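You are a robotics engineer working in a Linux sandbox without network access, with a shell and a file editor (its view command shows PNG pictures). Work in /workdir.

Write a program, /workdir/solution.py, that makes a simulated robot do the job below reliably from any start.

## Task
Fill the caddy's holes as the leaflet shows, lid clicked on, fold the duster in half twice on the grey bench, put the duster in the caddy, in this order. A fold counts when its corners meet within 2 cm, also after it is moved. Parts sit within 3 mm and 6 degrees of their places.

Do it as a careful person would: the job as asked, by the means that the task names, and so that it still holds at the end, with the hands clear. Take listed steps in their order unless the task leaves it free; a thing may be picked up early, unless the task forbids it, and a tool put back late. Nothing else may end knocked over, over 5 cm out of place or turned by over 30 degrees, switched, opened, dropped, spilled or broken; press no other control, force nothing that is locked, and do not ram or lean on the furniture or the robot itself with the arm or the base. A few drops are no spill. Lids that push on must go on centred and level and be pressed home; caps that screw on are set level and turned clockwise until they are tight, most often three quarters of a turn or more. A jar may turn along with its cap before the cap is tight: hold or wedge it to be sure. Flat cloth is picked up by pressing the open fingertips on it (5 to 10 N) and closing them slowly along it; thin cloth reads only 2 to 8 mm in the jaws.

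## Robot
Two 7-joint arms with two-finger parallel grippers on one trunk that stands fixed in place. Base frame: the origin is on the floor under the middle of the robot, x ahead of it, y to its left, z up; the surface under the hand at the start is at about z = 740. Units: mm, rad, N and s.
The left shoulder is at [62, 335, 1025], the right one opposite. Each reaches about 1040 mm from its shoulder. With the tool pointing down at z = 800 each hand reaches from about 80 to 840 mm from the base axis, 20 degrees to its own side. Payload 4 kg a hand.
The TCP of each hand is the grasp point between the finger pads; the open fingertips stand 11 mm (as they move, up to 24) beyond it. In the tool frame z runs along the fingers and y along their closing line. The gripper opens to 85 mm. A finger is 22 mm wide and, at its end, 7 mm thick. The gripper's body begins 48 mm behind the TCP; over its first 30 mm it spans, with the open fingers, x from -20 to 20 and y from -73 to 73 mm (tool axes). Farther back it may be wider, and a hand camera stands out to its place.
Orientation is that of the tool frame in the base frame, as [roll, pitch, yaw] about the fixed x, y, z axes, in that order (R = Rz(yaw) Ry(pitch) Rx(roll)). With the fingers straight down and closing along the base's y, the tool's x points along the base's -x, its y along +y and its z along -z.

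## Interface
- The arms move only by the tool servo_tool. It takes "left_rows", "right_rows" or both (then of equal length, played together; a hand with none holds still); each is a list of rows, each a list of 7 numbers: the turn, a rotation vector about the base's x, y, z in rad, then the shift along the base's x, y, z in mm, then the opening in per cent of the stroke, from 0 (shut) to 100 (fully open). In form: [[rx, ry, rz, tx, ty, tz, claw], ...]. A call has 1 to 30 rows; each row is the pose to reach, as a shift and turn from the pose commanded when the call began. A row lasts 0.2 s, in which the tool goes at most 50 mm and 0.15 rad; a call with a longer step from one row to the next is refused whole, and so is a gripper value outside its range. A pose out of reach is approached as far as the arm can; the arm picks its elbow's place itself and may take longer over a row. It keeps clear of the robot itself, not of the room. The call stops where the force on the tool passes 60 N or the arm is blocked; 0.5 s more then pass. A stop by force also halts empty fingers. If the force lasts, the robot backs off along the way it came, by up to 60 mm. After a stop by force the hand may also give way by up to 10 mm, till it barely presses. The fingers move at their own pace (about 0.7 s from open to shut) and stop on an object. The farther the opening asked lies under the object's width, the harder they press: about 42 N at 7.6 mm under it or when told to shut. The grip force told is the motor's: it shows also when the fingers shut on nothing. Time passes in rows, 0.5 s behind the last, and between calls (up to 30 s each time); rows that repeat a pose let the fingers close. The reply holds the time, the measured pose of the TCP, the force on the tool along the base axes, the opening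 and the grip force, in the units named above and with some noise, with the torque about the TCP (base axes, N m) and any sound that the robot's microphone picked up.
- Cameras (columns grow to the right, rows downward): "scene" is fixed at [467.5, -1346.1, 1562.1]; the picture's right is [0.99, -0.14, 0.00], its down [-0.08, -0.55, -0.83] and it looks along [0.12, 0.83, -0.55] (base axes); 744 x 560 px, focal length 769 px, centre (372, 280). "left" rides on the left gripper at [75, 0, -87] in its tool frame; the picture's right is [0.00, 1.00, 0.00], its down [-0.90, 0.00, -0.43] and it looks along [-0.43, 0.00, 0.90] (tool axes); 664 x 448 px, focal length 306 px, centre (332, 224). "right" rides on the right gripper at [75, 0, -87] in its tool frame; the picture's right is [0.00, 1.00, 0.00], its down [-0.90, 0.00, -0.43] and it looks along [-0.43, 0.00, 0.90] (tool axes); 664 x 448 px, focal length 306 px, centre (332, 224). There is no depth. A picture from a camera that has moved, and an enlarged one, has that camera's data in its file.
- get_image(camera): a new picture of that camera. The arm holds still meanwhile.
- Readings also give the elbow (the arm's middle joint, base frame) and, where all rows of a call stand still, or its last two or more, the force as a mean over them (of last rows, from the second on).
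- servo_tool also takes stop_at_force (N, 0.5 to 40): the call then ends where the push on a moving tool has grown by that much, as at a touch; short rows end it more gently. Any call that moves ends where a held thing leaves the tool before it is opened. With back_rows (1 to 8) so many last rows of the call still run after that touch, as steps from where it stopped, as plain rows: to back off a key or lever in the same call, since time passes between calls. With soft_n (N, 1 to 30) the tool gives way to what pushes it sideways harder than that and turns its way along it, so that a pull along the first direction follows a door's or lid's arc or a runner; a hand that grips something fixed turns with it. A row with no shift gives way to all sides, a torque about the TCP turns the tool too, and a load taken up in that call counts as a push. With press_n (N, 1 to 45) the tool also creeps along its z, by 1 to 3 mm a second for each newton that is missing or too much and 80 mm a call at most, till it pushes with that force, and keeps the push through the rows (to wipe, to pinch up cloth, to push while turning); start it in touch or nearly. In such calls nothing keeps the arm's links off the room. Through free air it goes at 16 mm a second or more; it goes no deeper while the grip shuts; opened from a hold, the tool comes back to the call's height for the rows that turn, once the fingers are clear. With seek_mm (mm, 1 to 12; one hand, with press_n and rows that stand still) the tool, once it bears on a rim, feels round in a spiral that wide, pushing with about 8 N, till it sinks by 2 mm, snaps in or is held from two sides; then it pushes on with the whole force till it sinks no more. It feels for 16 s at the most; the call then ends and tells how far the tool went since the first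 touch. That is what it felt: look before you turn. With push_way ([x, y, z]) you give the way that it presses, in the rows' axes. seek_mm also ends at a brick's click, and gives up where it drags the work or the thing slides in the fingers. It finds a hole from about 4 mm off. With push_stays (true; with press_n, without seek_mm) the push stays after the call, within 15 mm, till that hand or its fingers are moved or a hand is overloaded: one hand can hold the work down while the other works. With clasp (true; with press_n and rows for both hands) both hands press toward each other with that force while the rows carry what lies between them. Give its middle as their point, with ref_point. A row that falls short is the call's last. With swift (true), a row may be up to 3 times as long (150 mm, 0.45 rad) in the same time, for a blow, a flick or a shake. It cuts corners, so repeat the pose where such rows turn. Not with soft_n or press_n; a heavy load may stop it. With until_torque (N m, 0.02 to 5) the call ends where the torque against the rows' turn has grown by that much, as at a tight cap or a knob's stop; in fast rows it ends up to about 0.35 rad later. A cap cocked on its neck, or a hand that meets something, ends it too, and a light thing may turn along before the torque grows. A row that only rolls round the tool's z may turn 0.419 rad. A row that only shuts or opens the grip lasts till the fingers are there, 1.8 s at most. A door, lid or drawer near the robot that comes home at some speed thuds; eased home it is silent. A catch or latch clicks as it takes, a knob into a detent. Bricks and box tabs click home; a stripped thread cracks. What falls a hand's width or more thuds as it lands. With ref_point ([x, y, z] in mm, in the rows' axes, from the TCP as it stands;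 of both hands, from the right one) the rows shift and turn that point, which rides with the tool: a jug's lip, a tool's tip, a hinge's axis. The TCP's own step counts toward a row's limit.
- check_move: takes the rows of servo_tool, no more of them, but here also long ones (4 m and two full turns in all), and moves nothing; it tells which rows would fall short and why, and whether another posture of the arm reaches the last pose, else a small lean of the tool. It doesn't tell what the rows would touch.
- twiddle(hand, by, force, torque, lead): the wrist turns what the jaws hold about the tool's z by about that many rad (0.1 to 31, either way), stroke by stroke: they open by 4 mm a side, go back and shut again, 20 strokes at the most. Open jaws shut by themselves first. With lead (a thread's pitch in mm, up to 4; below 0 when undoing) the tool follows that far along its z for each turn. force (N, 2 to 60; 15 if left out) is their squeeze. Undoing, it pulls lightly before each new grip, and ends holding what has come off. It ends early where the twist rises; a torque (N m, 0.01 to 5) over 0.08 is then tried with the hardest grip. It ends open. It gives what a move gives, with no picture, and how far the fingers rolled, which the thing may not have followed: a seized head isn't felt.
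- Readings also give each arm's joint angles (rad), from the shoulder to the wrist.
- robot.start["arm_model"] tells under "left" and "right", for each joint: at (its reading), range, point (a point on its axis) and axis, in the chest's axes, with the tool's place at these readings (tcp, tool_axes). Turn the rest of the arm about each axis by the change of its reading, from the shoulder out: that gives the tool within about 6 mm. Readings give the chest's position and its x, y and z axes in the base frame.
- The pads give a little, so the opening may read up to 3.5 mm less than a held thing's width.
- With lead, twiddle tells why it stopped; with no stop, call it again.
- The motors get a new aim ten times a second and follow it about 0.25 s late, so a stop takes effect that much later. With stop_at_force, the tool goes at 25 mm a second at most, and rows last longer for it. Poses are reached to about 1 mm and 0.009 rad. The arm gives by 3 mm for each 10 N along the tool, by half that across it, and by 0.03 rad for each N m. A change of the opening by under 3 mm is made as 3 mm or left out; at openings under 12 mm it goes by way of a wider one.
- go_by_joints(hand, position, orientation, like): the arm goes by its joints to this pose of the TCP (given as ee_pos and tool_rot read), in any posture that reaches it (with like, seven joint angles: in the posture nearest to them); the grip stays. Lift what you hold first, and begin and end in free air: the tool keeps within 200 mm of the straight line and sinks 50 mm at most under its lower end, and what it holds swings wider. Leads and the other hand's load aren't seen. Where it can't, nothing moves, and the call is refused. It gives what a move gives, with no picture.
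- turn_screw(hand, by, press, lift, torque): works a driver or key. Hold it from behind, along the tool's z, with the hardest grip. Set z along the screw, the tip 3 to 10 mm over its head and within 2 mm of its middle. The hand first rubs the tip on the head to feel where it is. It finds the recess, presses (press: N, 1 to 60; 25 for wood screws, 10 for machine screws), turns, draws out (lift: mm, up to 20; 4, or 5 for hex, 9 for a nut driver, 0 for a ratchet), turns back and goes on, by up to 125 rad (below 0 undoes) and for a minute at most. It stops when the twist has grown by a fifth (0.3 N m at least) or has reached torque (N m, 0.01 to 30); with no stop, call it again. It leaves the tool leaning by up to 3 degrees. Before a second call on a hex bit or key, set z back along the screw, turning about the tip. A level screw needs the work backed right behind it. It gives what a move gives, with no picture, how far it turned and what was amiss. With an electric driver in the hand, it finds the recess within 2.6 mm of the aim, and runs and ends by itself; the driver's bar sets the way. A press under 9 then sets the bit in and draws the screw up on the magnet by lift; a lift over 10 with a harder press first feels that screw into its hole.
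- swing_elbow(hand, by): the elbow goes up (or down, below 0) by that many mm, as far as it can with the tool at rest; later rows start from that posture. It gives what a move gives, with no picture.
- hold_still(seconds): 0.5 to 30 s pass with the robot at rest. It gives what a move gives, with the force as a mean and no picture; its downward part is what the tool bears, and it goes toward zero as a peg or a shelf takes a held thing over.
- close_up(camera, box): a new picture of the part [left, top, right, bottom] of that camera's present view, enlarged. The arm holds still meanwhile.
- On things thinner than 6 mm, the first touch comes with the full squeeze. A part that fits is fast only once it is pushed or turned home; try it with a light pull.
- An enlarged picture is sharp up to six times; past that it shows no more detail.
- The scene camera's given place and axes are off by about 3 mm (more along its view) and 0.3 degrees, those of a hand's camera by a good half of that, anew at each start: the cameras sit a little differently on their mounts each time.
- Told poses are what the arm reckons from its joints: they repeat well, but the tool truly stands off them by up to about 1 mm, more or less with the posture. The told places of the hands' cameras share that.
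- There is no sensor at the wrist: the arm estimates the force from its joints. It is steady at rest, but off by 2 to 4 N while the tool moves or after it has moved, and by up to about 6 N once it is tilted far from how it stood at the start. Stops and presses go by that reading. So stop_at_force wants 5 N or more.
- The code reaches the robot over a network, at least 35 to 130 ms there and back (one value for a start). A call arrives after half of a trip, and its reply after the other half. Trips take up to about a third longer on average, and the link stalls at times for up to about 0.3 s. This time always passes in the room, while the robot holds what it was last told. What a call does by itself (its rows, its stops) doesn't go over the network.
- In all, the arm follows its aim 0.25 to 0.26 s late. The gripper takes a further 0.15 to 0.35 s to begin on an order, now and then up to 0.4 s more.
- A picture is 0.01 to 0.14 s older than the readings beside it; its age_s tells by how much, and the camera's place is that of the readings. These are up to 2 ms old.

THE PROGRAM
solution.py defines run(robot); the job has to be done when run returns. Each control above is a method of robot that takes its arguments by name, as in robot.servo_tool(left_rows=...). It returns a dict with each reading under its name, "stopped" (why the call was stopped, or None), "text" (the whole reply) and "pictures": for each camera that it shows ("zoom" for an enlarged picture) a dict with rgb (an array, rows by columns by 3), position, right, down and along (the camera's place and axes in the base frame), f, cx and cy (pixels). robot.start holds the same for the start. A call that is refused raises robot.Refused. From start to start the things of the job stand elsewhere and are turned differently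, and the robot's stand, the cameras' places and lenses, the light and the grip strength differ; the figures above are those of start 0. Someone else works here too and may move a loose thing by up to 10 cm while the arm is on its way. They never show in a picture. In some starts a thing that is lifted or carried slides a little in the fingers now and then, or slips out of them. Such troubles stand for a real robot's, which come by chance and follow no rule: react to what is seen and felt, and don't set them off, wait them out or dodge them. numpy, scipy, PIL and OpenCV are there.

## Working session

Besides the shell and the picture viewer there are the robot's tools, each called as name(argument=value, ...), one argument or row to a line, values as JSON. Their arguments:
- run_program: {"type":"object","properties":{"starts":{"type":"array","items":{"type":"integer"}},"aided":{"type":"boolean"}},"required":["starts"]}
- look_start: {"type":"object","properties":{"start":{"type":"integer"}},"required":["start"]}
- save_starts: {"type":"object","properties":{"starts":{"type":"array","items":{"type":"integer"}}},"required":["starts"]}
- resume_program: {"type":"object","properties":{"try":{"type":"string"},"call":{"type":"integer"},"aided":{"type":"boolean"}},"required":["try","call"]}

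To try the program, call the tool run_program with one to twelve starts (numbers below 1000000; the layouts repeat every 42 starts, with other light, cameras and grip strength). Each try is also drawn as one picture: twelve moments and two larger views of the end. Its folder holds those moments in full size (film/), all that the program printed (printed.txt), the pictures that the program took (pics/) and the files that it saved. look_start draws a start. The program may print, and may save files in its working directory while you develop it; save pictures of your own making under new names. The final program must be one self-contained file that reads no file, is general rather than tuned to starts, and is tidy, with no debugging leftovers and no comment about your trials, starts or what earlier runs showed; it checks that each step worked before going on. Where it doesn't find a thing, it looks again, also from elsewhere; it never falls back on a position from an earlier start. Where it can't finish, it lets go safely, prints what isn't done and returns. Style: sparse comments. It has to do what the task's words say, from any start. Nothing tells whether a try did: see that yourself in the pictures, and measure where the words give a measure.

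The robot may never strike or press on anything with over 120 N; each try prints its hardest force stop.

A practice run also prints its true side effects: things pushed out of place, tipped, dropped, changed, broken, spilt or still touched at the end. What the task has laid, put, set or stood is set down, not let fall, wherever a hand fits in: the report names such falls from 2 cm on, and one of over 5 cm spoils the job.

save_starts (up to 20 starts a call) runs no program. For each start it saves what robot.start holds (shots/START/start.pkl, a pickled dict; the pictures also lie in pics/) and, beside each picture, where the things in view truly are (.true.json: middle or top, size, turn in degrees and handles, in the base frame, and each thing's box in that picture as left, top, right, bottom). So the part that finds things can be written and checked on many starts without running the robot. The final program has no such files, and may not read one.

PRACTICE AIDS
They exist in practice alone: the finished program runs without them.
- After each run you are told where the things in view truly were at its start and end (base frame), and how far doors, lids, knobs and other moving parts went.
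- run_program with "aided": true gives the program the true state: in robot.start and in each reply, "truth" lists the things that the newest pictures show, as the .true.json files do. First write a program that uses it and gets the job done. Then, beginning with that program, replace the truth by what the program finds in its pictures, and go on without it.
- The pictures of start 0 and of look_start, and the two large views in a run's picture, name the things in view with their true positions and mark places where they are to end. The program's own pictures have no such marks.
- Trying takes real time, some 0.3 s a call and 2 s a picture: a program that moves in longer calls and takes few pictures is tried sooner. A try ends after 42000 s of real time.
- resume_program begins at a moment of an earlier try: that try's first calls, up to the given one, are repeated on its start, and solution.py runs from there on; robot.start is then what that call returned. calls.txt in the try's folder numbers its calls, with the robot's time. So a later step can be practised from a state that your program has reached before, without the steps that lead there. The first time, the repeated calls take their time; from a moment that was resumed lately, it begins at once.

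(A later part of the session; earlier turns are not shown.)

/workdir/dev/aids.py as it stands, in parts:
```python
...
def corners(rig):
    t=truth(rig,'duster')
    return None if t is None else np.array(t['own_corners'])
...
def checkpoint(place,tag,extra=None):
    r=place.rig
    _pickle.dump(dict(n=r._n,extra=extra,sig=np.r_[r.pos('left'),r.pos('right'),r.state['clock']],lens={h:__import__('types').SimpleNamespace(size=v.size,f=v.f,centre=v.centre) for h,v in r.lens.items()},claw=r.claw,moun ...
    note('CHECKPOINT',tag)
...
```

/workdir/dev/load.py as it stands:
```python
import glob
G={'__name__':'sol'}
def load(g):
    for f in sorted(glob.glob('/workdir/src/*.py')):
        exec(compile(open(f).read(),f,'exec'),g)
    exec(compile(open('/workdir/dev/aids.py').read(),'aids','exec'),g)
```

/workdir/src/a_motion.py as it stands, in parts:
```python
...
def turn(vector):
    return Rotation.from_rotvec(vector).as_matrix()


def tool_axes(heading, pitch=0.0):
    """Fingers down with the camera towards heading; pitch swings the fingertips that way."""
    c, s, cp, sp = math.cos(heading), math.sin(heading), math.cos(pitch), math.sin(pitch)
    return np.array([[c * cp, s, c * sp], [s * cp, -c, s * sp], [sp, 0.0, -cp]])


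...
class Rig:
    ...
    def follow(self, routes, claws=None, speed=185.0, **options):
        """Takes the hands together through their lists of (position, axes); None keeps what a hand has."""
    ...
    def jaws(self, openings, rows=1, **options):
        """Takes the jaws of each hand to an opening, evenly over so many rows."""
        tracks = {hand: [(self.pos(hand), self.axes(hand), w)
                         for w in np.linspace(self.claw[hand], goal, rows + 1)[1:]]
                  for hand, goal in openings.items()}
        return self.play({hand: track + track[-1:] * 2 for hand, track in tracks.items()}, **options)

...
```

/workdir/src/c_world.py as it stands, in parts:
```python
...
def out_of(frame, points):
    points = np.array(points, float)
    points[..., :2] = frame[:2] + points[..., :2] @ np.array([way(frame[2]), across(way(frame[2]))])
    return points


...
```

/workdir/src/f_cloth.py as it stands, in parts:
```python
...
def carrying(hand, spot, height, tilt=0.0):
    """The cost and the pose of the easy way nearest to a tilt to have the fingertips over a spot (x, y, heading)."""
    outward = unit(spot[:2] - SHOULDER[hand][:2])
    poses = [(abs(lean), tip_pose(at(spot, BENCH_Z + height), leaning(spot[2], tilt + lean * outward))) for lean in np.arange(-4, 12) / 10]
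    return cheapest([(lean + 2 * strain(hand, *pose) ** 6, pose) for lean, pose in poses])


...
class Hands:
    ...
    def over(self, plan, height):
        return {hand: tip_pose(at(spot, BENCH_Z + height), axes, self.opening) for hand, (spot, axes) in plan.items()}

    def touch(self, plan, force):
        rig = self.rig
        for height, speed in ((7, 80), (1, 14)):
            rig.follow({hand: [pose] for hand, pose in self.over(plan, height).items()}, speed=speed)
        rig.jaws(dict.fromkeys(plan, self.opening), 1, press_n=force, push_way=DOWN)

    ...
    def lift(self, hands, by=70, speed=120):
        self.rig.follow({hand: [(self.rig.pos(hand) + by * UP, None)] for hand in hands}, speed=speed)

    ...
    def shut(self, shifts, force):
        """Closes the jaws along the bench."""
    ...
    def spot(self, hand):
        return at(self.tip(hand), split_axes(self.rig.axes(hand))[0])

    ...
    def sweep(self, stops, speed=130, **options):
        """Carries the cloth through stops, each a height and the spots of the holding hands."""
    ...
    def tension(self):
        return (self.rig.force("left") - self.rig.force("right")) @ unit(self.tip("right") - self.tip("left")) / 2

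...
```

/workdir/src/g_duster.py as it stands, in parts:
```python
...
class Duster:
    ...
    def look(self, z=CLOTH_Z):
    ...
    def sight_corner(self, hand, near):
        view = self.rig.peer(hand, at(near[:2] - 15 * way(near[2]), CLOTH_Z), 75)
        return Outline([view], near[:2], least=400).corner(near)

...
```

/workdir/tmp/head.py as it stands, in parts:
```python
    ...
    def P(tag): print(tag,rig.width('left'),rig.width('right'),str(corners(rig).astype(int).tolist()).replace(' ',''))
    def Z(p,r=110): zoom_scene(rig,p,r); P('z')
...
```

```bash
cd /workdir && cat src/a_motion.py src/e_outline.py
```

```text
import collections
import contextlib
import copy
import itertools
import math

import cv2
import numpy as np
from scipy import ndimage, optimize
from scipy.spatial.transform import Rotation

HANDS = ("left", "right")
OTHER = {"left": "right", "right": "left"}
SIDE = {"left": 1.0, "right": -1.0}
SHOULDER = {"left": np.array([60.0, 330.0, 1025.0]), "right": np.array([60.0, -330.0, 1025.0])}
UPPER_ARM, FOREARM, WRIST_TO_TCP = 421.0, 314.5, 309.5
WRIST_REACH = 712.0
STROKE = 85.0
CAMERA_AT = np.array([75.0, 0.0, -87.3])
CAMERA_AXES = np.array([[0.0, 1.0, 0.0], [-0.9022, 0.0, -0.4313], [-0.4313, 0.0, 0.9022]]).T
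BENCH_Z = 740.0
UP = np.array([0.0, 0.0, 1.0])


class Failed(Exception):
    """A step that did not work."""


def unit(v):
    v = np.asarray(v, float)
    return v / max(norm(v), 1e-9)


def norm(v):
    return math.hypot(*v)


def wrap(a, period=2 * math.pi):
    return (a + period / 2) % period - period / 2


def at(xy, z):
    return np.array([xy[0], xy[1], z], float)


def way(angle):
    return np.array([math.cos(angle), math.sin(angle)])


def bearing(v):
    return math.atan2(v[1], v[0])


def across(v):
    return np.array([-v[1], v[0]])


def turn(vector):
    return Rotation.from_rotvec(vector).as_matrix()


def tool_axes(heading, pitch=0.0):
    """Fingers down with the camera towards heading; pitch swings the fingertips that way."""
    c, s, cp, sp = math.cos(heading), math.sin(heading), math.cos(pitch), math.sin(pitch)
    return np.array([[c * cp, s, c * sp], [s * cp, -c, s * sp], [sp, 0.0, -cp]])


def leaning(heading, lean):
    """Like tool_axes, with the fingertips swung along the level vector lean by its length."""
    return turn([lean[1], -lean[0], 0.0]) @ tool_axes(heading)


def split_axes(axes):
    """The heading and the lean of a tool orientation."""
    z = axes[:, 2]
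    lean = unit(z[:2]) * math.atan2(norm(z[:2]), -z[2])
    return math.atan2(axes[1, 0] + axes[0, 1], axes[0, 0] - axes[1, 1]), lean


def wrist_of(hand, pos, axes):
    return np.asarray(pos) - WRIST_TO_TCP * axes[:, 2] - SHOULDER[hand]


def wrist_roll(hand, pos, axes):
    """How far the camera is turned from pointing away from the shoulder."""
    return wrap(split_axes(axes)[0] - bearing(wrist_of(hand, pos, axes)))


def hinge(index, angle):
    """The turn of one joint: even joints roll about the link, odd ones bend it."""
    c, s = math.cos(angle), math.sin(angle)
    return np.array([[c, 0, s], [0, 1, 0], [-s, 0, c]] if index % 2 else [[c, -s, 0], [s, c, 0], [0, 0, 1]])


def senses(hand):
    return np.array([-SIDE[hand], 1, SIDE[hand], 1, SIDE[hand], 1, SIDE[hand]])


def chain(hand, joints):
    """The places and axes of an arm's joints, and the pose of its tool."""
    frame, point, points, axes = np.eye(3), SHOULDER[hand], [], []
    for index, (sense, length) in enumerate(zip(senses(hand), (0, 0, UPPER_ARM, 0, FOREARM, 0, WRIST_TO_TCP))):
        points.append(point)
        axes.append(sense * frame[:, 2 - index % 2])
        frame = frame @ hinge(index, sense * joints[index])
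        point = point + length * frame[:, 2]
    return np.array(points), np.array(axes), point, frame * [-1, -1, 1]


def rehearse(hand, joints, poses):
    """The postures that an arm takes on its way through these closely spaced poses."""
    postures = []
    for pos, axes in poses:
        for _ in range(2):
            points, hinges, tcp, tool = chain(hand, joints)
            jacobian = np.r_[np.cross(hinges, tcp - points).T / 1000, hinges.T]
            error = np.r_[(pos - tcp) / 1000, np.cross(tool.T, axes.T).sum(0) / 2]
            joints = joints + jacobian.T @ np.linalg.solve(jacobian @ jacobian.T + 1e-4 * np.eye(6), error)
        postures.append(joints)
    return postures


def plain_posture(hand, pos, axes):
    """The joint angles for a pose with the elbow straight up."""
    wrist = wrist_of(hand, pos, axes)
    span, rise = norm(wrist), math.atan2(wrist[2], norm(wrist[:2]))
    lift, dip = (math.acos(max(-1, min(1, (a * a + span * span - b * b) / (2 * a * span))))
                 for a, b in ((UPPER_ARM, FOREARM), (FOREARM, UPPER_ARM)))
    rest = (hinge(0, bearing(wrist)) @ hinge(1, math.pi / 2 - rise + dip)).T @ axes * [-1, -1, 1]
    return senses(hand) * [bearing(wrist), math.pi / 2 - rise - lift, 0, lift + dip, bearing(rest[:, 2]),
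                           math.acos(max(-1, min(1, rest[2, 2]))), math.atan2(rest[2, 1], -rest[2, 0])]


def joint_strain(joints):
    """Zero for an easy posture, one or more near the end of a joint's range or with a joint stretched straight."""
    swing, shoulder, twist, elbow, spin, bend, roll = joints
    return max(0.0, 1 + max((0.51 - elbow) / 0.53, (elbow - 2.42) / 0.17, (0.2 - bend) / 0.25, (bend - 1.96) / 0.2,
                            (abs(roll) - 2.6) / 0.7, (max(abs(spin), abs(twist), abs(swing) + 0.6) - 2.5) / 0.8))


def strain(hand, pos, axes):
    wrist, joints = wrist_of(hand, pos, axes), plain_posture(hand, pos, axes)
    return max(joint_strain(joints), 1 + (norm(wrist) - WRIST_REACH) / 70, 1 + (170 - norm(wrist[:2])) / 60,
               1 + (0.06 - joints[1]) / 0.15)


def fingertip(width):
    """How far the fingertips stand beyond the TCP at this opening."""
    return math.sqrt(57.15 ** 2 - (width / 2 - 4.9) ** 2) - 32.4


def eased(count):
    t = np.arange(1, count + 1) / count
    return 0.5 * t + 0.25 * (1 - np.cos(math.pi * t))


class Rig:
    """The robot's arms and cameras, in absolute poses and millimetres of opening."""

    def __init__(self, robot):
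        self.robot = robot
        self.state = dict(robot.start)
        self.claw = {hand: STROKE for hand in HANDS}
        self.mount = {hand: np.zeros(3) for hand in HANDS}
        self.cast = {}
        self.lens = {}
        self.sounds = ""

    def call(self, name, **arguments):
        reply = getattr(self.robot, name)(**arguments)
        self.state.update(reply)
        self.sounds += str(reply.get("heard", ""))
        return reply

    def pos(self, hand):
        return np.array(self.state[hand + "_ee_pos"], float)

    def axes(self, hand):
        return Rotation.from_euler("xyz", self.state[hand + "_tool_rot"]).as_matrix()

    def width(self, hand):
        return self.state[hand + "_width"]

    def force(self, hand):
        return np.array(self.state[hand + "_ft_force"], float)

    def joints(self, hand):
        return np.array(self.state[hand + "_joint angles"], float)

    def roll(self, hand):
        _, _, twist, _, spin, bend, roll = self.joints(hand)
        rough = -SIDE[hand] * (roll + spin * max(math.cos(bend), 0))
        return rough + wrap(wrist_roll(hand, self.pos(hand), self.axes(hand)) - rough)

    def play(self, tracks, **options):
        """Runs lists of (position, axes, opening), one for each hand, at five a second."""
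        count = len(next(iter(tracks.values())))
        origin = {hand: (self.pos(hand), self.axes(hand)) for hand in tracks}
        for first in range(0, count, 30):
            rows = {}
            for hand, track in tracks.items():
                pos, axes = origin[hand]
                part = track[first:first + 30]
                rows[hand + "_rows"] = [
                    [*map(float, Rotation.from_matrix(r @ axes.T).as_rotvec()), *map(float, p - pos),
                     float(np.clip(100 * w / STROKE, 0, 100))] for p, r, w in part]
                origin[hand] = part[-1][:2]
                self.claw[hand] = part[-1][2]
            reply = self.call("servo_tool", **rows, **options)
            if reply["stopped"]:
                break
        return reply

    def leg(self, hand, start, goal, roll):
        """The straight way between two poses that keeps the wrist in range, and its length in rows."""
        heading, lean = split_axes(start[1])
        goal_heading, goal_lean = split_axes(goal[1])
        swing = wrap(bearing(wrist_of(hand, *goal)) - bearing(wrist_of(hand, *start)))
        rough = wrist_roll(hand, *goal) - roll + swing
        spin = wrap(goal_heading - heading)
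        if abs(spin) > 0.15:
            spin = rough + wrap(spin - rough)

        def pose(t):
            return start[0] + t * (goal[0] - start[0]), leaning(heading + t * spin, lean + t * (goal_lean - lean))
        return pose, norm(goal[0] - start[0]), abs(spin) + norm(goal_lean - lean)

    def legs(self, hand, goals):
        start, roll = (self.pos(hand), self.axes(hand)), self.roll(hand)
        for pos, axes in goals:
            goal = start[0] if pos is None else np.asarray(pos, float), start[1] if axes is None else axes
            yield self.leg(hand, start, goal, roll)
            start, roll = goal, wrist_roll(hand, *goal) if axes is not None else roll

    def poses_along(self, hand, goals):
        return [pose(t) for pose, length, angle in self.legs(hand, goals)
                for t in np.linspace(0, 1, 2 + int(length / 20 + angle / 0.2))]

    def follow(self, routes, claws=None, speed=185.0, **options):
        """Takes the hands together through their lists of (position, axes); None keeps what a hand has."""
        tracks = {hand: [] for hand in routes}
        claws = {**self.claw, **{hand: w for hand, w in (claws or {}).items() if w is not None}}
        for legs in zip(*(self.legs(hand, goals) for hand, goals in routes.items())):
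            count = max(math.ceil(max(length / (0.2 * speed), angle / 0.112, 1)) for _, length, angle in legs)
            for hand, (pose, _, _) in zip(routes, legs):
                tracks[hand] += [(*pose(t), claws[hand]) for t in eased(count)]
        return self.play(tracks, **options)

    def move(self, hand, pos=None, axes=None, claw=None, **options):
        return self.follow({hand: [(pos, axes)]}, {hand: claw}, **options)

    def shift(self, hand, by, **options):
        return self.move(hand, self.pos(hand) + by, **options)

    def jaws(self, openings, rows=1, **options):
        """Takes the jaws of each hand to an opening, evenly over so many rows."""
        tracks = {hand: [(self.pos(hand), self.axes(hand), w)
                         for w in np.linspace(self.claw[hand], goal, rows + 1)[1:]]
                  for hand, goal in openings.items()}
        return self.play({hand: track + track[-1:] * 2 for hand, track in tracks.items()}, **options)

    def look(self, camera, box=None):
        if box is None:
            picture = self.call("get_image", camera=camera)["pictures"][camera]
        else:
            picture = self.call("close_up", camera=camera, box=[int(b) for b in box])["pictures"]["zoom"]
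        return self.view_of(camera, picture)

    def peer(self, hand, point, radius):
        """An enlarged picture from a hand of what lies round a point."""
        local = CAMERA_AXES.T @ (self.axes(hand).T @ (point - self.pos(hand)) - CAMERA_AT)
        lens = self.lens[hand]
        half = np.minimum(lens.size / lens.size[1] * max(radius * lens.f / local[2], 40), lens.size / 2)
        middle = np.clip(lens.f * local[:2] / local[2] + lens.centre, half, lens.size - half)
        return self.look(hand, [*(middle - half), *(middle + half)])

    def unwind(self, hand, pos, axes):
        """Goes to a pose by the joints, into the plain posture with the elbow up."""
        self.call("go_by_joints", hand=hand, position=[float(p) for p in pos], like=plain_posture(hand, pos, axes).tolist(),
                  orientation=[float(a) for a in Rotation.from_matrix(axes).as_euler("xyz")])

    def is_at(self, hand, pos, axes, within=6.0):
        return norm(self.pos(hand) - pos) < within and Rotation.from_matrix(self.axes(hand) @ axes.T).magnitude() < 0.05

    def view_of(self, camera, picture):
        view = View(picture, self.cast.get(camera))
        if camera in HANDS:
            view.ride(self.pos(camera), self.axes(camera), self.width(camera), self.mount[camera])
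            self.lens.setdefault(camera, view)
        return view
CLOTH = 312.0
CLOTH_Z = BENCH_Z + 1.5
Tip = collections.namedtuple("Tip", "point outward angle doubt index")


class Outline:
    """The duster's outline on the bench: anticlockwise points 2 mm apart round what all views show as yellow."""

    def __init__(self, views, middle, z=CLOTH_Z, least=3000):
        steps = np.arange(-380, 380.0)
        places = at(middle, z) + np.dstack([*np.meshgrid(steps, steps), np.zeros((len(steps),) * 2)])
        pixels = [view.project(places).astype(np.float32) for view in views]
        seen = np.array([cv2.remap(view.open, p, None, cv2.INTER_LINEAR) > 0.99 for view, p in zip(views, pixels)])
        self.masks = [view.yellow().astype(np.float32) for view in views]
        yellow = np.array([cv2.remap(mask, p, None, cv2.INTER_LINEAR) for mask, p in zip(self.masks, pixels)])
        cover = cv2.GaussianBlur(np.where(seen, yellow, 1).min(0) * seen.any(0), (0, 0), 1.5) > 0.5
        contours = cv2.findContours(cover.astype(np.uint8), cv2.RETR_EXTERNAL, cv2.CHAIN_APPROX_NONE)[0]
        if not contours or max(map(cv2.contourArea, contours)) < least:
            raise Failed("the duster is not in sight")
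        columns, rows = max(contours, key=cv2.contourArea)[::-1, 0].T
        self.views = views
        self.whole = ndimage.minimum_filter(seen.any(0), 9, mode="constant")[rows, columns].all()
        rough = ndimage.gaussian_filter1d(places[rows, columns, :2], 1.5, axis=0, mode="wrap")
        run = np.r_[0, np.cumsum(np.linalg.norm(np.diff(rough, axis=0), axis=1))]
        self.points = np.stack([np.interp(np.arange(0, run[-1], 2), run, axis) for axis in rough.T], 1)
        moments = cv2.moments(self.points.astype(np.float32))
        self.area = moments["m00"]
        self.middle = np.array([moments["m10"], moments["m01"]]) / self.area

    def arm(self, index, first, last):
        """A point, the direction and the roughness of the stretch from first to last millimetre after a point."""
        some = self.points.take(index + np.arange(first // 2, last // 2, np.sign(last - first)), 0, mode="wrap")
        _, spread, directions = np.linalg.svd(some - some.mean(0), full_matrices=False)
        return some.mean(0), directions[0] * np.sign(directions[0] @ (some[-1] - some[0])), spread[1] / math.sqrt(len(some))

    def tip(self, index):
        """A point of the outline, with the doubt that it is a flat corner: about 1 for a sure one, 3 for an even chance."""
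        point, angles = self.points[index], []
        for reach in (100, 44):
            (_, back, rough), (_, ahead, rougher) = self.arm(index, -4, -reach), self.arm(index, 4, reach)
            angles.append(((bearing(back) - bearing(ahead)) % (2 * math.pi), max(rough, rougher)))
        (wide, roughness), (angle, _) = angles
        outward = bearing(-back - ahead)
        near = self.points.take(index + np.arange(-30, 31), 0, mode="wrap")
        fringe = near[:, None] - across(np.gradient(near, axis=0).T).T[:, None] * np.arange(0.5, 8, 0.5)[:, None]
        fringe = np.dstack([fringe, np.full(fringe.shape[:2], CLOTH_Z)])
        spill = sum(sample(mask, view.project(fringe)).sum(1).mean() for mask, view in zip(self.masks, self.views))
        fan = [at(point - r * way(outward + a * angle), CLOTH_Z) for r in range(14, 60, 4) for a in np.linspace(-0.35, 0.35, 7)]
        shading = np.mean([sample(cv2.GaussianBlur(view.tones[..., 2], (0, 0), 1.2), view.project(fan)).std() for view in self.views])
        doubt = 0.8 * abs(wide - math.pi / 2) + 0.3 * abs(angle - math.pi / 2) + 0.2 * roughness + 0.25 * spill + 9 * min(shading, 0.2)
        return Tip(point, outward, angle, doubt, index)

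    def tips(self):
        before, after = (np.roll(self.points, k, 0) - self.points for k in (9, -9))
        angles = (np.arctan2(*before.T[::-1]) - np.arctan2(*after.T[::-1])) % (2 * math.pi)
        return [self.tip(i) for i in np.flatnonzero((angles < 2.5) & (angles == ndimage.minimum_filter1d(angles, 21, mode="wrap")))]

    def flat_half(self):
        """The frame of the middle line, if the duster lies flat from one of its edges to beyond that line."""
        best = 1.0, None
        for first, second in itertools.permutations([tip for tip in self.tips() if tip.doubt < 2.6], 2):
            side = norm(second.point - first.point)
            edge = at((first.point + second.point) / 2, bearing(second.point - first.point) + math.pi / 2)
            u, v = into(edge, self.points)
            if abs(side - CLOTH) < 14 and u.min() > -8 and self.area > 0.78 * CLOTH ** 2:
                hem, flanks = u[(np.abs(v) < side / 2 - 12) & (u < 100)], np.abs(v[(u > 15) & (u < 205)]) - side / 2
                note("half", side, np.abs(hem).max(), np.abs(flanks).max())
                fault = max(np.abs(hem).max() / 7, np.abs(flanks).max() / 11)
                best = cheapest([best, (fault, at(out_of(edge, (CLOTH / 2 + hem.mean(), 0)), edge[2]))])
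        return best[1]

    def corner(self, near):
        """The square corner that encloses the outline round a corner of about this place and direction."""
        some = self.points[np.linalg.norm(self.points - near[:2], axis=1) < 60]
        if len(some) < 15:
            raise Failed("the duster's corner is not where it was")
        tip = some[np.argmax(some @ way(near[2]))]
        some = self.points[np.linalg.norm(self.points - tip, axis=1) < 48]
        sides = [np.array([way(near[2] + more + side * math.pi / 4) for side in (1, -1)]) for more in np.arange(-0.3, 0.31, 0.03)]
        sides = min(sides, key=lambda pair: ((some @ pair.T).max(0) - some @ pair.T).min(1).mean())
        return at((some @ sides.T).max(0) @ sides, near[2] + wrap(bearing(sides.sum(0)) - near[2]))

    def box(self, yaw):
        """The frame, turned nearly by yaw, and the size of the tightest rectangle."""
        yaw += wrap(math.radians(cv2.minAreaRect(self.points.astype(np.float32))[2]) - yaw, math.pi / 2)
        local = np.array(into(np.array([0, 0, yaw]), self.points))
        note("box", np.ptp(local, axis=1), self.area / np.ptp(local, axis=1).prod())
        return at(out_of(np.array([0, 0, yaw]), (local.min(1) + local.max(1)) / 2), yaw), np.ptp(local, axis=1)
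```

```bash
cd /workdir && cat dev/aids.py tmp/head.py tmp/stub_full.py; cat dev/folds.py; ls dev tmp | head -100
```

```text
import time as _time, pickle as _pickle
np.set_printoptions(precision=1,suppress=True,linewidth=200)
def truth(rig,name):
    for t in rig.state.get('truth') or []:
        if t['name']==name: return t
def corners(rig):
    t=truth(rig,'duster')
    return None if t is None else np.array(t['own_corners'])
def zoom_scene(rig,p,r=250):
    v=View(rig.robot.start['pictures']['scene']) if 'scene' in rig.robot.start['pictures'] else getattr(rig,'_sv',None) or rig.look('scene')
    rig._sv=v
    c=v.project(p); s=r*v.f/norm(p-v.origin)
    return rig.look('scene',[max(0,c[0]-s*1.33),max(0,c[1]-s),min(744,c[0]+s*1.33),min(560,c[1]+s)])
def show(rig,tag):
    t=truth(rig,'duster')
    print(tag,'t=%.0f'%rig.state['clock'],'real %.0f'%(_time.time()-_T0),'w',rig.width('left'),rig.width('right'),None if t is None else (np.array(t['own_corners']).astype(int).tolist(),t['lies_open'],{k:v for k,v in t.items() if k not in('name','centre','corners','own_corners','lies_open','box')}),rig.state['stopped'] or '')
_T0=_time.time()
_RIG=[None]
def note(*a):
    r=_RIG[0]
    s=' '.join(('%.2f'%x if isinstance(x,float) else np.array2string(x,precision=2 if abs(x).max()<20 else 1) if isinstance(x,np.ndarray) and x.size else str(x)) for x in a).replace('\n','')
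    if r is None: print(s); return
    with open('notes.txt','a') as f: f.write('[%d t%.0f] %s\n'%(getattr(r,'_n',0),r.state.get('clock',0),s))
_STD=('clock','left_','right_','chest','left joints','right joints','taken')
_call0=Rig.call
def _call(self,name,**a):
    _RIG[0]=self; self._n=getattr(self,'_n',0)+1; t0=_time.time()
    try: r=_call0(self,name,**a)
    except Exception as e:
        note('REFUSED',name,str(e)[:300]); raise
    extra=' | '.join(l for l in r['text'].split('\n') if not l.startswith(_STD) and 'times; it has' not in l and not (l.startswith('hardest press') and l==getattr(self,'_hp',None)))
    for l in r['text'].split('\n'):
        if l.startswith('hardest press'): self._hp=l
    hs=[h for h in HANDS if h+'_rows' in a or a.get('hand')==h]
    with open('trace.txt','a') as f:
        f.write('%d t%.1f (%.0fs) %s %s '%(self._n,self.state['clock'],_time.time()-_T0,name,{k:(len(v) if k.endswith('_rows') and isinstance(v,list) else v) for k,v in a.items()}))
        for h in hs:
            hd,ln=split_axes(self.axes(h)); f.write('%s %s hd%.0f lean%s w%.1f F%s J%s '%(h[0],self.pos(h),math.degrees(hd),np.round(np.degrees(ln)),self.width(h),self.force(h),np.array(self.state[h+'_joint angles'])))
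        t=truth(self,'duster')
        if t and hs: f.write(' C%s'%np.array(t['own_corners']).astype(int).tolist())
        f.write(' '+extra+'\n')
    if extra and 'changed by as much as was asked' not in extra and not (extra.startswith('stops so far') and '|' not in extra): note('  >>',extra[:260])
    if 'camera' in a:
        c=a['camera']
        with open('views.pkl','ab') as f: _pickle.dump((self._n,c,(self.pos(c),self.axes(c),self.width(c),self.mount[c]) if c in HANDS else None,self.cast.get(c),{k:v for k,v in self.state.items() if k not in('pictures','text','arm_model')}),f)
    return r
Rig.call=_call
def checkpoint(place,tag,extra=None):
    r=place.rig
    _pickle.dump(dict(n=r._n,extra=extra,sig=np.r_[r.pos('left'),r.pos('right'),r.state['clock']],lens={h:__import__('types').SimpleNamespace(size=v.size,f=v.f,centre=v.centre) for h,v in r.lens.items()},claw=r.claw,mount=r.mount,cast=r.cast,place={k:v for k,v in place.__dict__.items() if k!='rig'}),open('cp_%s.pkl'%tag,'wb'))
    note('CHECKPOINT',tag)
TN={'can':'blue polish can','lid':'can lid','stick':'white lime stick','bar':'red rouge bar','brush':'dabbing brush'}
def true_hold(rig,hand,name,origin,axes):
    t=truth(rig,TN[name])
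    if not t: return ''
    d=np.array(t['centre'])-origin-SIZES[name][1]/2*axes[:,2]
    return 'TRUE(tool) %s tilt %s pitch %.1f'%(rig.axes(hand).T@d,t['tilt'],rig.axes(hand)[2,0])
def restore(robot):
    import glob
    for f in sorted(glob.glob('/workdir/runs/*/cp_*.pkl'))[::-1]:
        d=_pickle.load(open(f,'rb'))
        if 'sig' in d and abs(np.array(d['sig'])-np.r_[robot.start['left_ee_pos'],robot.start['right_ee_pos'],robot.start['clock']]).max()<2.5:
            r=Rig(robot); r.claw,r.mount,r.cast,r.lens,r._n=d['claw'],d['mount'],d['cast'],d['lens'],d['n']
            p=Workplace(r); p.__dict__.update(d['place']); p.extra=d.get('extra'); _RIG[0]=r; note('restored',f); return p
def cnote(c,tag):
    t=truth(c.rig,'duster'); k=np.array(t['own_corners'])
    note(tag,k.astype(int).tolist(),'sides',[int(norm(k[i]-k[i-1])) for i in range(4)],'open',t['lies_open'],'top',t['top_z'],'w',c.rig.width('left'),c.rig.width('right'))
def startno():
    import os,re
    return int(re.search(r'start(\d+)',os.getcwd()).group(1))

def tipinfo(rig,t):
    k=corners(rig); d=np.linalg.norm(k[:,:2]-t[0],axis=1); j=int(d.argmin())
    return (j,int(d[j]),round(float(t[3]),1))
def expno():
    n=int(open('/workdir/tmp/exp').read()); open('/workdir/tmp/exp','w').write(str(n+1)); return n
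import os; os.environ['OPENBLAS_NUM_THREADS']='1'
import sys; sys.path.insert(0,'/workdir/dev')
import load; load.load(globals())
def run(robot):
    place=restore(robot); d=Duster(place); d.middle,line=place.extra; h,rig=d.hands,d.rig
    rig._sv=View(__import__('pickle').load(open('/workdir/shots/%d/start.pkl'%(startno()%42),'rb'))['pictures']['scene'])
    def P(tag): print(tag,rig.width('left'),rig.width('right'),str(corners(rig).astype(int).tolist()).replace(' ',''))
    def Z(p,r=110): zoom_scene(rig,p,r); P('z')
    def pose(xy,z,head,pitch,w=3): return tip_pose(at(xy,740+z),tool_axes(head,pitch),w)
    e=expno(); away=(np.array([170.,-760,950]),tool_axes(-0.8))
import os; os.environ['OPENBLAS_NUM_THREADS']='1'
import sys; sys.path.insert(0,'/workdir/dev')
import load; load.load(globals())
def run(robot):
    place=Workplace(Rig(robot))
    place.find_parts(place.survey())
    f=Filler(place)
    import io
    with contextlib.redirect_stdout(io.StringIO()):
        for n in PARTS:
            try: f.fit(n)
            except Failed as e: note('FAILED',e)
    for h in HANDS: place.park(h)
    checkpoint(place,'filled')
    d=Duster(place)
    try:
        line=d.spread(); checkpoint(place,'flat',(d.middle,line))
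        line,size=d.fold(line,HALF); checkpoint(place,'once',(d.middle,line))
        line,size=d.fold(line+[0,0,math.pi/2],HALF/2); checkpoint(place,'twice',(d.middle,line))
        d.stow(line); place.overlook(d.middle,300); cnote(d,'LOOK end')
    except Failed as e: print(e); note('TROUBLE',e)
import re,glob,sys,json,numpy as np
for f in sorted(glob.glob(f'/workdir/runs/{sys.argv[1]}*/notes.txt')):
    t=open(f).read(); k=max(t.find('CHECKPOINT flat'),t.find('restored'))
    if k<0: continue
    out=[]
    for l in t[k:].split('\n'):
        m=re.match(r'\[(\d+) t\d+\] (\w+).*?(\[\[.*?\]\])',l)
        if m:
            c=np.array(json.loads(m[3])); d=[int(np.hypot(*(c[i]-c[i-1])[:2])) for i in range(4)]+[int(np.hypot(*(c[i]-c[i+2])[:2])) for i in range(2)]
            z='z'+','.join(str(v-740) for v in sorted(c[:,2])) if m[2]=='LOOK' else ''
            if m[2]=='hang': d=[int(np.linalg.norm(c[i]-c[i-1])) for i in range(4)]
            out.append('%s%s %s %s'%(m[2],m[1] if m[2]=='LOOK' else '',sorted(x for x in d if x<240),z))
        m=re.match(r'.*\] (pinched .*?\] \[.*?\]|box.*|TROUBLE.*|X .*)',l)
        if m: out.append(('\n  ' if 'pinched' in l else '')+m[1].replace('pinched','p'))
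    print(f.split('/')[3],' | '.join(out).replace(', ',',').replace('  |',' |'))
dev:
__pycache__
aids.py
cl.sh
ed.py
env.py
folds.py
load.py
mock.py
mont.py
n.sh
t_close.py
t_wide.py

tmp:
a.png
b.txt
exp
fit.py
head.py
kin.py
lay.py
layouts.pkl
m.png
m1.py
m2.png
m2.py
p.py
slides.pkl
stub_fill.py
stub_full.py
stub_stress.py
t.py
t1.py
t2.py
t3.py
t4.py
t5.py
t6.py
t7.py
t8.py
tips.py
tips18.pkl
v.py
z.py
```

```bash
cd /workdir && ls -d runs/02[2-9]* runs/03* && for r in runs/024*; do echo $r; grep -o '^[0-9]* t[0-9.]* .*' $r/trace.txt | sed -E 's/J\[[^]]*\]//g; s/F\[[^]]*\]//g; s/\{[^}]*\}//' | cut -c1-220; done; cat tmp/p.py tmp/z.py
```

```text
runs/022_start21
runs/023_start21
runs/024_start21
runs/025_start21
runs/026_start21
runs/027_start21
runs/028_start21
runs/029_start21
runs/030_start21
runs/031_start21
runs/032_start21
runs/033_start21
runs/024_start21
196 t360.0 (4s) servo_tool  l [519.3 220.2 823. ] hd-90 lean[  0. -17.] w84.8   r [ 170.2 -760.6  950.7] hd-46 lean[-0. -0.] w84.8    C[[364, 80, 742], [675, 79, 741], [680, 84, 741], [366, 80, 741]] 
197 t361.5 (6s) servo_tool  l [518.2 221.1 759.7] hd-90 lean[  0. -17.] w84.8    C[[364, 80, 742], [675, 79, 741], [680, 84, 741], [366, 80, 741]] 
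198 t363.5 (10s) servo_tool  l [520.1 221.7 755.2] hd-90 lean[ -0. -17.] w84.5    C[[364, 80, 742], [675, 79, 741], [680, 84, 741], [366, 80, 741]] 
199 t364.7 (14s) servo_tool  l [520.  221.7 755. ] hd-90 lean[ -0. -17.] w84.8    C[[364, 80, 742], [675, 79, 741], [680, 84, 741], [366, 80, 741]] 
200 t370.9 (36s) servo_tool  l [520.  221.7 767.5] hd-90 lean[ -0. -17.] w3.6    C[[376, 111, 742], [666, 108, 741], [671, 113, 741], [375, 109, 741]] 
201 t374.3 (49s) servo_tool  l [517.8 159.3 992.1] hd-90 lean[-0. -6.] w3.6    C[[490, 94, 814], [535, 98, 813], [525, 91, 802], [485, 97, 803]] 
202 t374.3 (51s) close_up   
203 t378.6 (66s) servo_tool  l [526.  155.3 995.2] hd-0 lean[-17.  -0.] w3.6    C[[561, 130, 798], [557, 165, 798], [553, 153, 789], [539, 123, 791]] 
204 t378.6 (67s) close_up   
205 t384.1 (90s) servo_tool  l [528.4 264.7 775.1] hd-0 lean[-17.  -0.] w3.6    C[[568, 104, 742], [577, 123, 741], [563, 113, 741], [548, 98, 744]] 
206 t384.1 (91s) close_up   
import sys; sys.path.insert(0,'/workdir/dev')
from env import *
ims=[]
for a in sys.argv[3:]:
    if 'start' in a: r=a; V=runviews(r); continue
    lo,_,hi=a.partition('-')
    for n in range(int(lo),int(hi or lo)+1):
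        if n in V:
            im=runview(r,n).rgb.copy(); cv2.putText(im,'%s %d'%(r[:3]+r[9:].rjust(3),n),(4,32),0,1.1,(255,0,255),2); ims.append(im)
sheet(ims,int(sys.argv[1]),int(sys.argv[2]))
import sys; sys.path.insert(0,'/workdir/dev')
from env import *
ims=[]; k=int(sys.argv[1])
for r in sys.argv[3:]:
    L=[]
    for n,rec in sorted(runviews(r).items()):
        if rec[1] in os.environ.get('CAM','scene') and n>20:
            im=runview(r,n).rgb.copy(); cv2.putText(im,'%s %d'%(r,n),(4,32),0,1.1,(255,0,255),2); L.append(im)
    ims+=L+[0*L[0]]*(-len(L)%k) if L else []
sheet(ims,k,int(sys.argv[2]))
```

```bash
cd /workdir && python3 tmp/p.py 3 520 024_start21 202-206 026_start21 196-260 | tail -1; grep -o 'C\[\[.*' runs/026_start21/trace.txt | uniq | cut -c1-90 | tail -12
```

```text
C[[364, 80, 742], [675, 79, 741], [680, 84, 741], [366, 80, 741]] 
C[[376, 107, 742], [668, 109, 741], [673, 113, 741], [375, 105, 741]] 
C[[416, 123, 743], [625, 129, 741], [630, 133, 741], [417, 122, 742]] 
C[[415, 126, 745], [614, 139, 742], [622, 143, 741], [417, 125, 744]] 
C[[418, 122, 742], [594, 130, 741], [611, 136, 742], [421, 123, 741]] 
C[[375, 125, 787], [446, 85, 866], [449, 99, 824], [418, 139, 783]] 
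C[[375, 117, 783], [429, 78, 849], [448, 91, 816], [392, 133, 769]] 
C[[487, 109, 742], [589, 98, 740], [565, 69, 741], [477, 114, 742]] 
C[[487, 110, 742], [587, 98, 741], [565, 69, 741], [477, 114, 742]] 
C[[487, 110, 742], [586, 98, 741], [564, 69, 741], [477, 114, 742]] 
C[[505, 83, 813], [555, 100, 818], [547, 96, 800], [496, 80, 803]] 
C[[500, 58, 741], [561, 89, 741], [560, 95, 741], [489, 62, 741]] 
```

View /workdir/tmp/a.png

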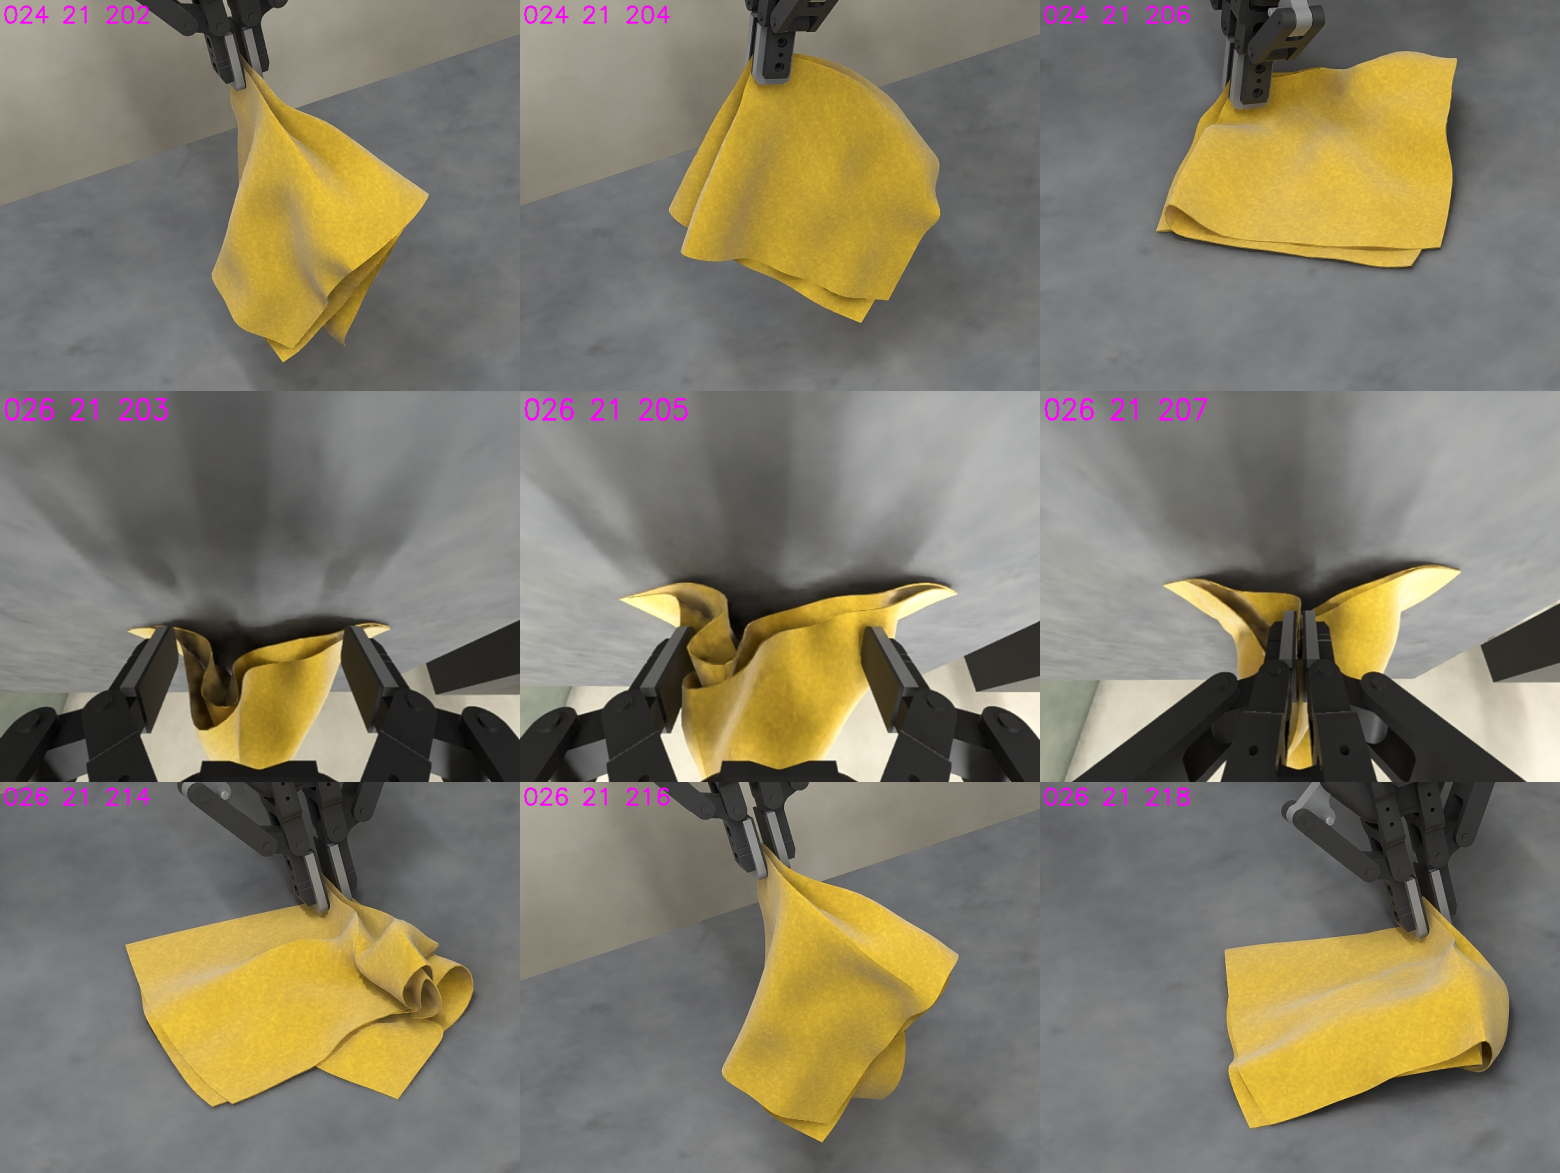

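```bash
cd /workdir && echo 0 > tmp/exp && cat tmp/head.py - > solution.py <<'EOF'
    hands=h
    start=np.array([679.,159,0]); side=SIDE
    cs={k:at(out_of(start,(0,s*HALF/2)),s*math.pi/4) for k,s in side.items()}
    hands.opening=54; depth=13
    seen={}
    for k in ('left','right'):
        c=cs[k]; axes=tool_axes(c[2],0.06)
        if k=='left': hands.go({'right':PARK['right']},STROKE)
        hands.go(hands.over({k:(c[:2]+25*way(c[2]),axes)},60),hands.opening)
        s=seen[k]=d.sight_corner(k,c); print(k,s)
        hands.touch({k:(s[:2]-depth*way(s[2]),turn((s[2]-c[2])*UP)@axes)},9)
        hands.shut({k:-4*way(s[2])},9)
        hands.lift([k],14,50)
        if k=='left': rig.follow({k:[carrying(k,hands.spot(k),14,np.array([0,-0.6]))[1]]})
    P('pl')
    spots={k:at(seen[k][:2]-20*way(seen[k][2]),hands.spot(k)[2]) for k in HANDS}
    def stop(ahead,height): return height,{k:s+[ahead,0,0] for k,s in spots.items()}
    hands.sweep([stop(-10,50)]); Z([660,160,780],90)
    hands.sweep([stop(-110,170),stop(-80,CLOTH+10),stop(20,CLOTH+10)]); print('T',hands.tension())
    Z([680,160,900],190)
    hands.sweep([stop(*p) for p in ((-40,CLOTH-40),(-190,190))],100); Z([560,160,830],170)
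    hands.sweep([stop(*p) for p in ((-215,125),(-155,120),(-105,85))],100); Z([540,160,780],130)
    k=corners(rig); low=k[np.argsort(k[:,2])[:2]].mean(0); sh=low[:2]-seen['right'][:2]
    for s in spots.values(): s[:2]+=sh
    hands.sweep([stop(-20,40),stop(0,8)],60); Z([540,160,760],110)
    rig.jaws(dict.fromkeys(HANDS,40),4); hands.lift(HANDS); Z([540,160,760],110)
    d.middle=low[:2]+[-78,78]; d.look(); checkpoint(place,'twice',(d.middle,line))
EOF
```

```text
(no output)
```

resume_program(
  try="020_start21",
  call=195,
  aided=true,
)

```text
start 21: the program crashed; ended at 380 s after 11 calls; force stops 0; side effects: pk cloth is still touched; picture: runs/034_start21/film.png
truly, at the start (base frame, mm): wooden caddy middle [560.0, -427.0, 757.0], turned -147.0 degrees; blue polish can middle [440.0, 119.0, 761.0], turned -165.0 degrees; white lime stick middle [455.0, -145.0, 768.0], turned 70.0 degrees; red rouge bar middle [416.0, -15.0, 771.0], turned 55.0 degrees; dabbing brush middle [384.0, -122.0, 781.0], turned -94.0 degrees; can lid middle [436.0, 245.0, 745.0], turned -158.0 degrees; duster middle [651.0, 141.0, 760.0], its own corners [[682.0, 242.0, 741.0], [663.0, 145.0, 741.0], [612.0, 3.0, 741.0], [648.0, 116.0, 756.0]], 19% lying open; grey bench top [675.0, -180.0, 740.0], turned -90.0 degrees; caddy top [583.0, -462.0, 746.0], turned -147.0 degrees
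truly, at the end (base frame, mm): wooden caddy middle [560.0, -427.0, 757.0], turned -147.0 degrees; blue polish can middle [561.0, -292.0, 767.0], turned 139.0 degrees; white lime stick middle [505.0, -328.0, 774.0], turned 73.0 degrees; red rouge bar middle [463.0, -357.0, 777.0], turned 33.0 degrees; dabbing brush middle [423.0, -382.0, 788.0], turned -91.0 degrees; can lid middle [561.0, -292.0, 786.0], turned -169.0 degrees; duster middle [520.0, 154.0, 744.0], its own corners [[365.0, 80.0, 742.0], [676.0, 103.0, 742.0], [682.0, 87.0, 741.0], [368.0, 80.0, 741.0]], 49% lying open; grey bench top [675.0, -180.0, 740.0], turned -90.0 degrees; caddy top [583.0, -463.0, 746.0], turned -147.0 degrees
left [675.  223.    0.8]
Traceback (most recent call last):
  File "solution.py", line 19, in run
    hands.go(hands.over({k:(c[:2]+25*way(c[2]),axes)},60),hands.opening)
    ~~~~~~~~^^^^^^^^^^^^^^^^^^^^^^^^^^^^^^^^^^^^^^^^^^^^^^^^^^^^^^^^^^^^
  File "/workdir/src/f_cloth.py", line 73, in go
    self.place.travel(hand, *poses[hand], claw=claw)
    ~~~~~~~~~~~~~~~~~^^^^^^^^^^^^^^^^^^^^^^^^^^^^^^^
  File "/workdir/src/c_world.py", line 206, in travel
    raise Failed(f"the {hand} hand did not reach its place")
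<run_path>.Failed: the right hand did not reach its place
```

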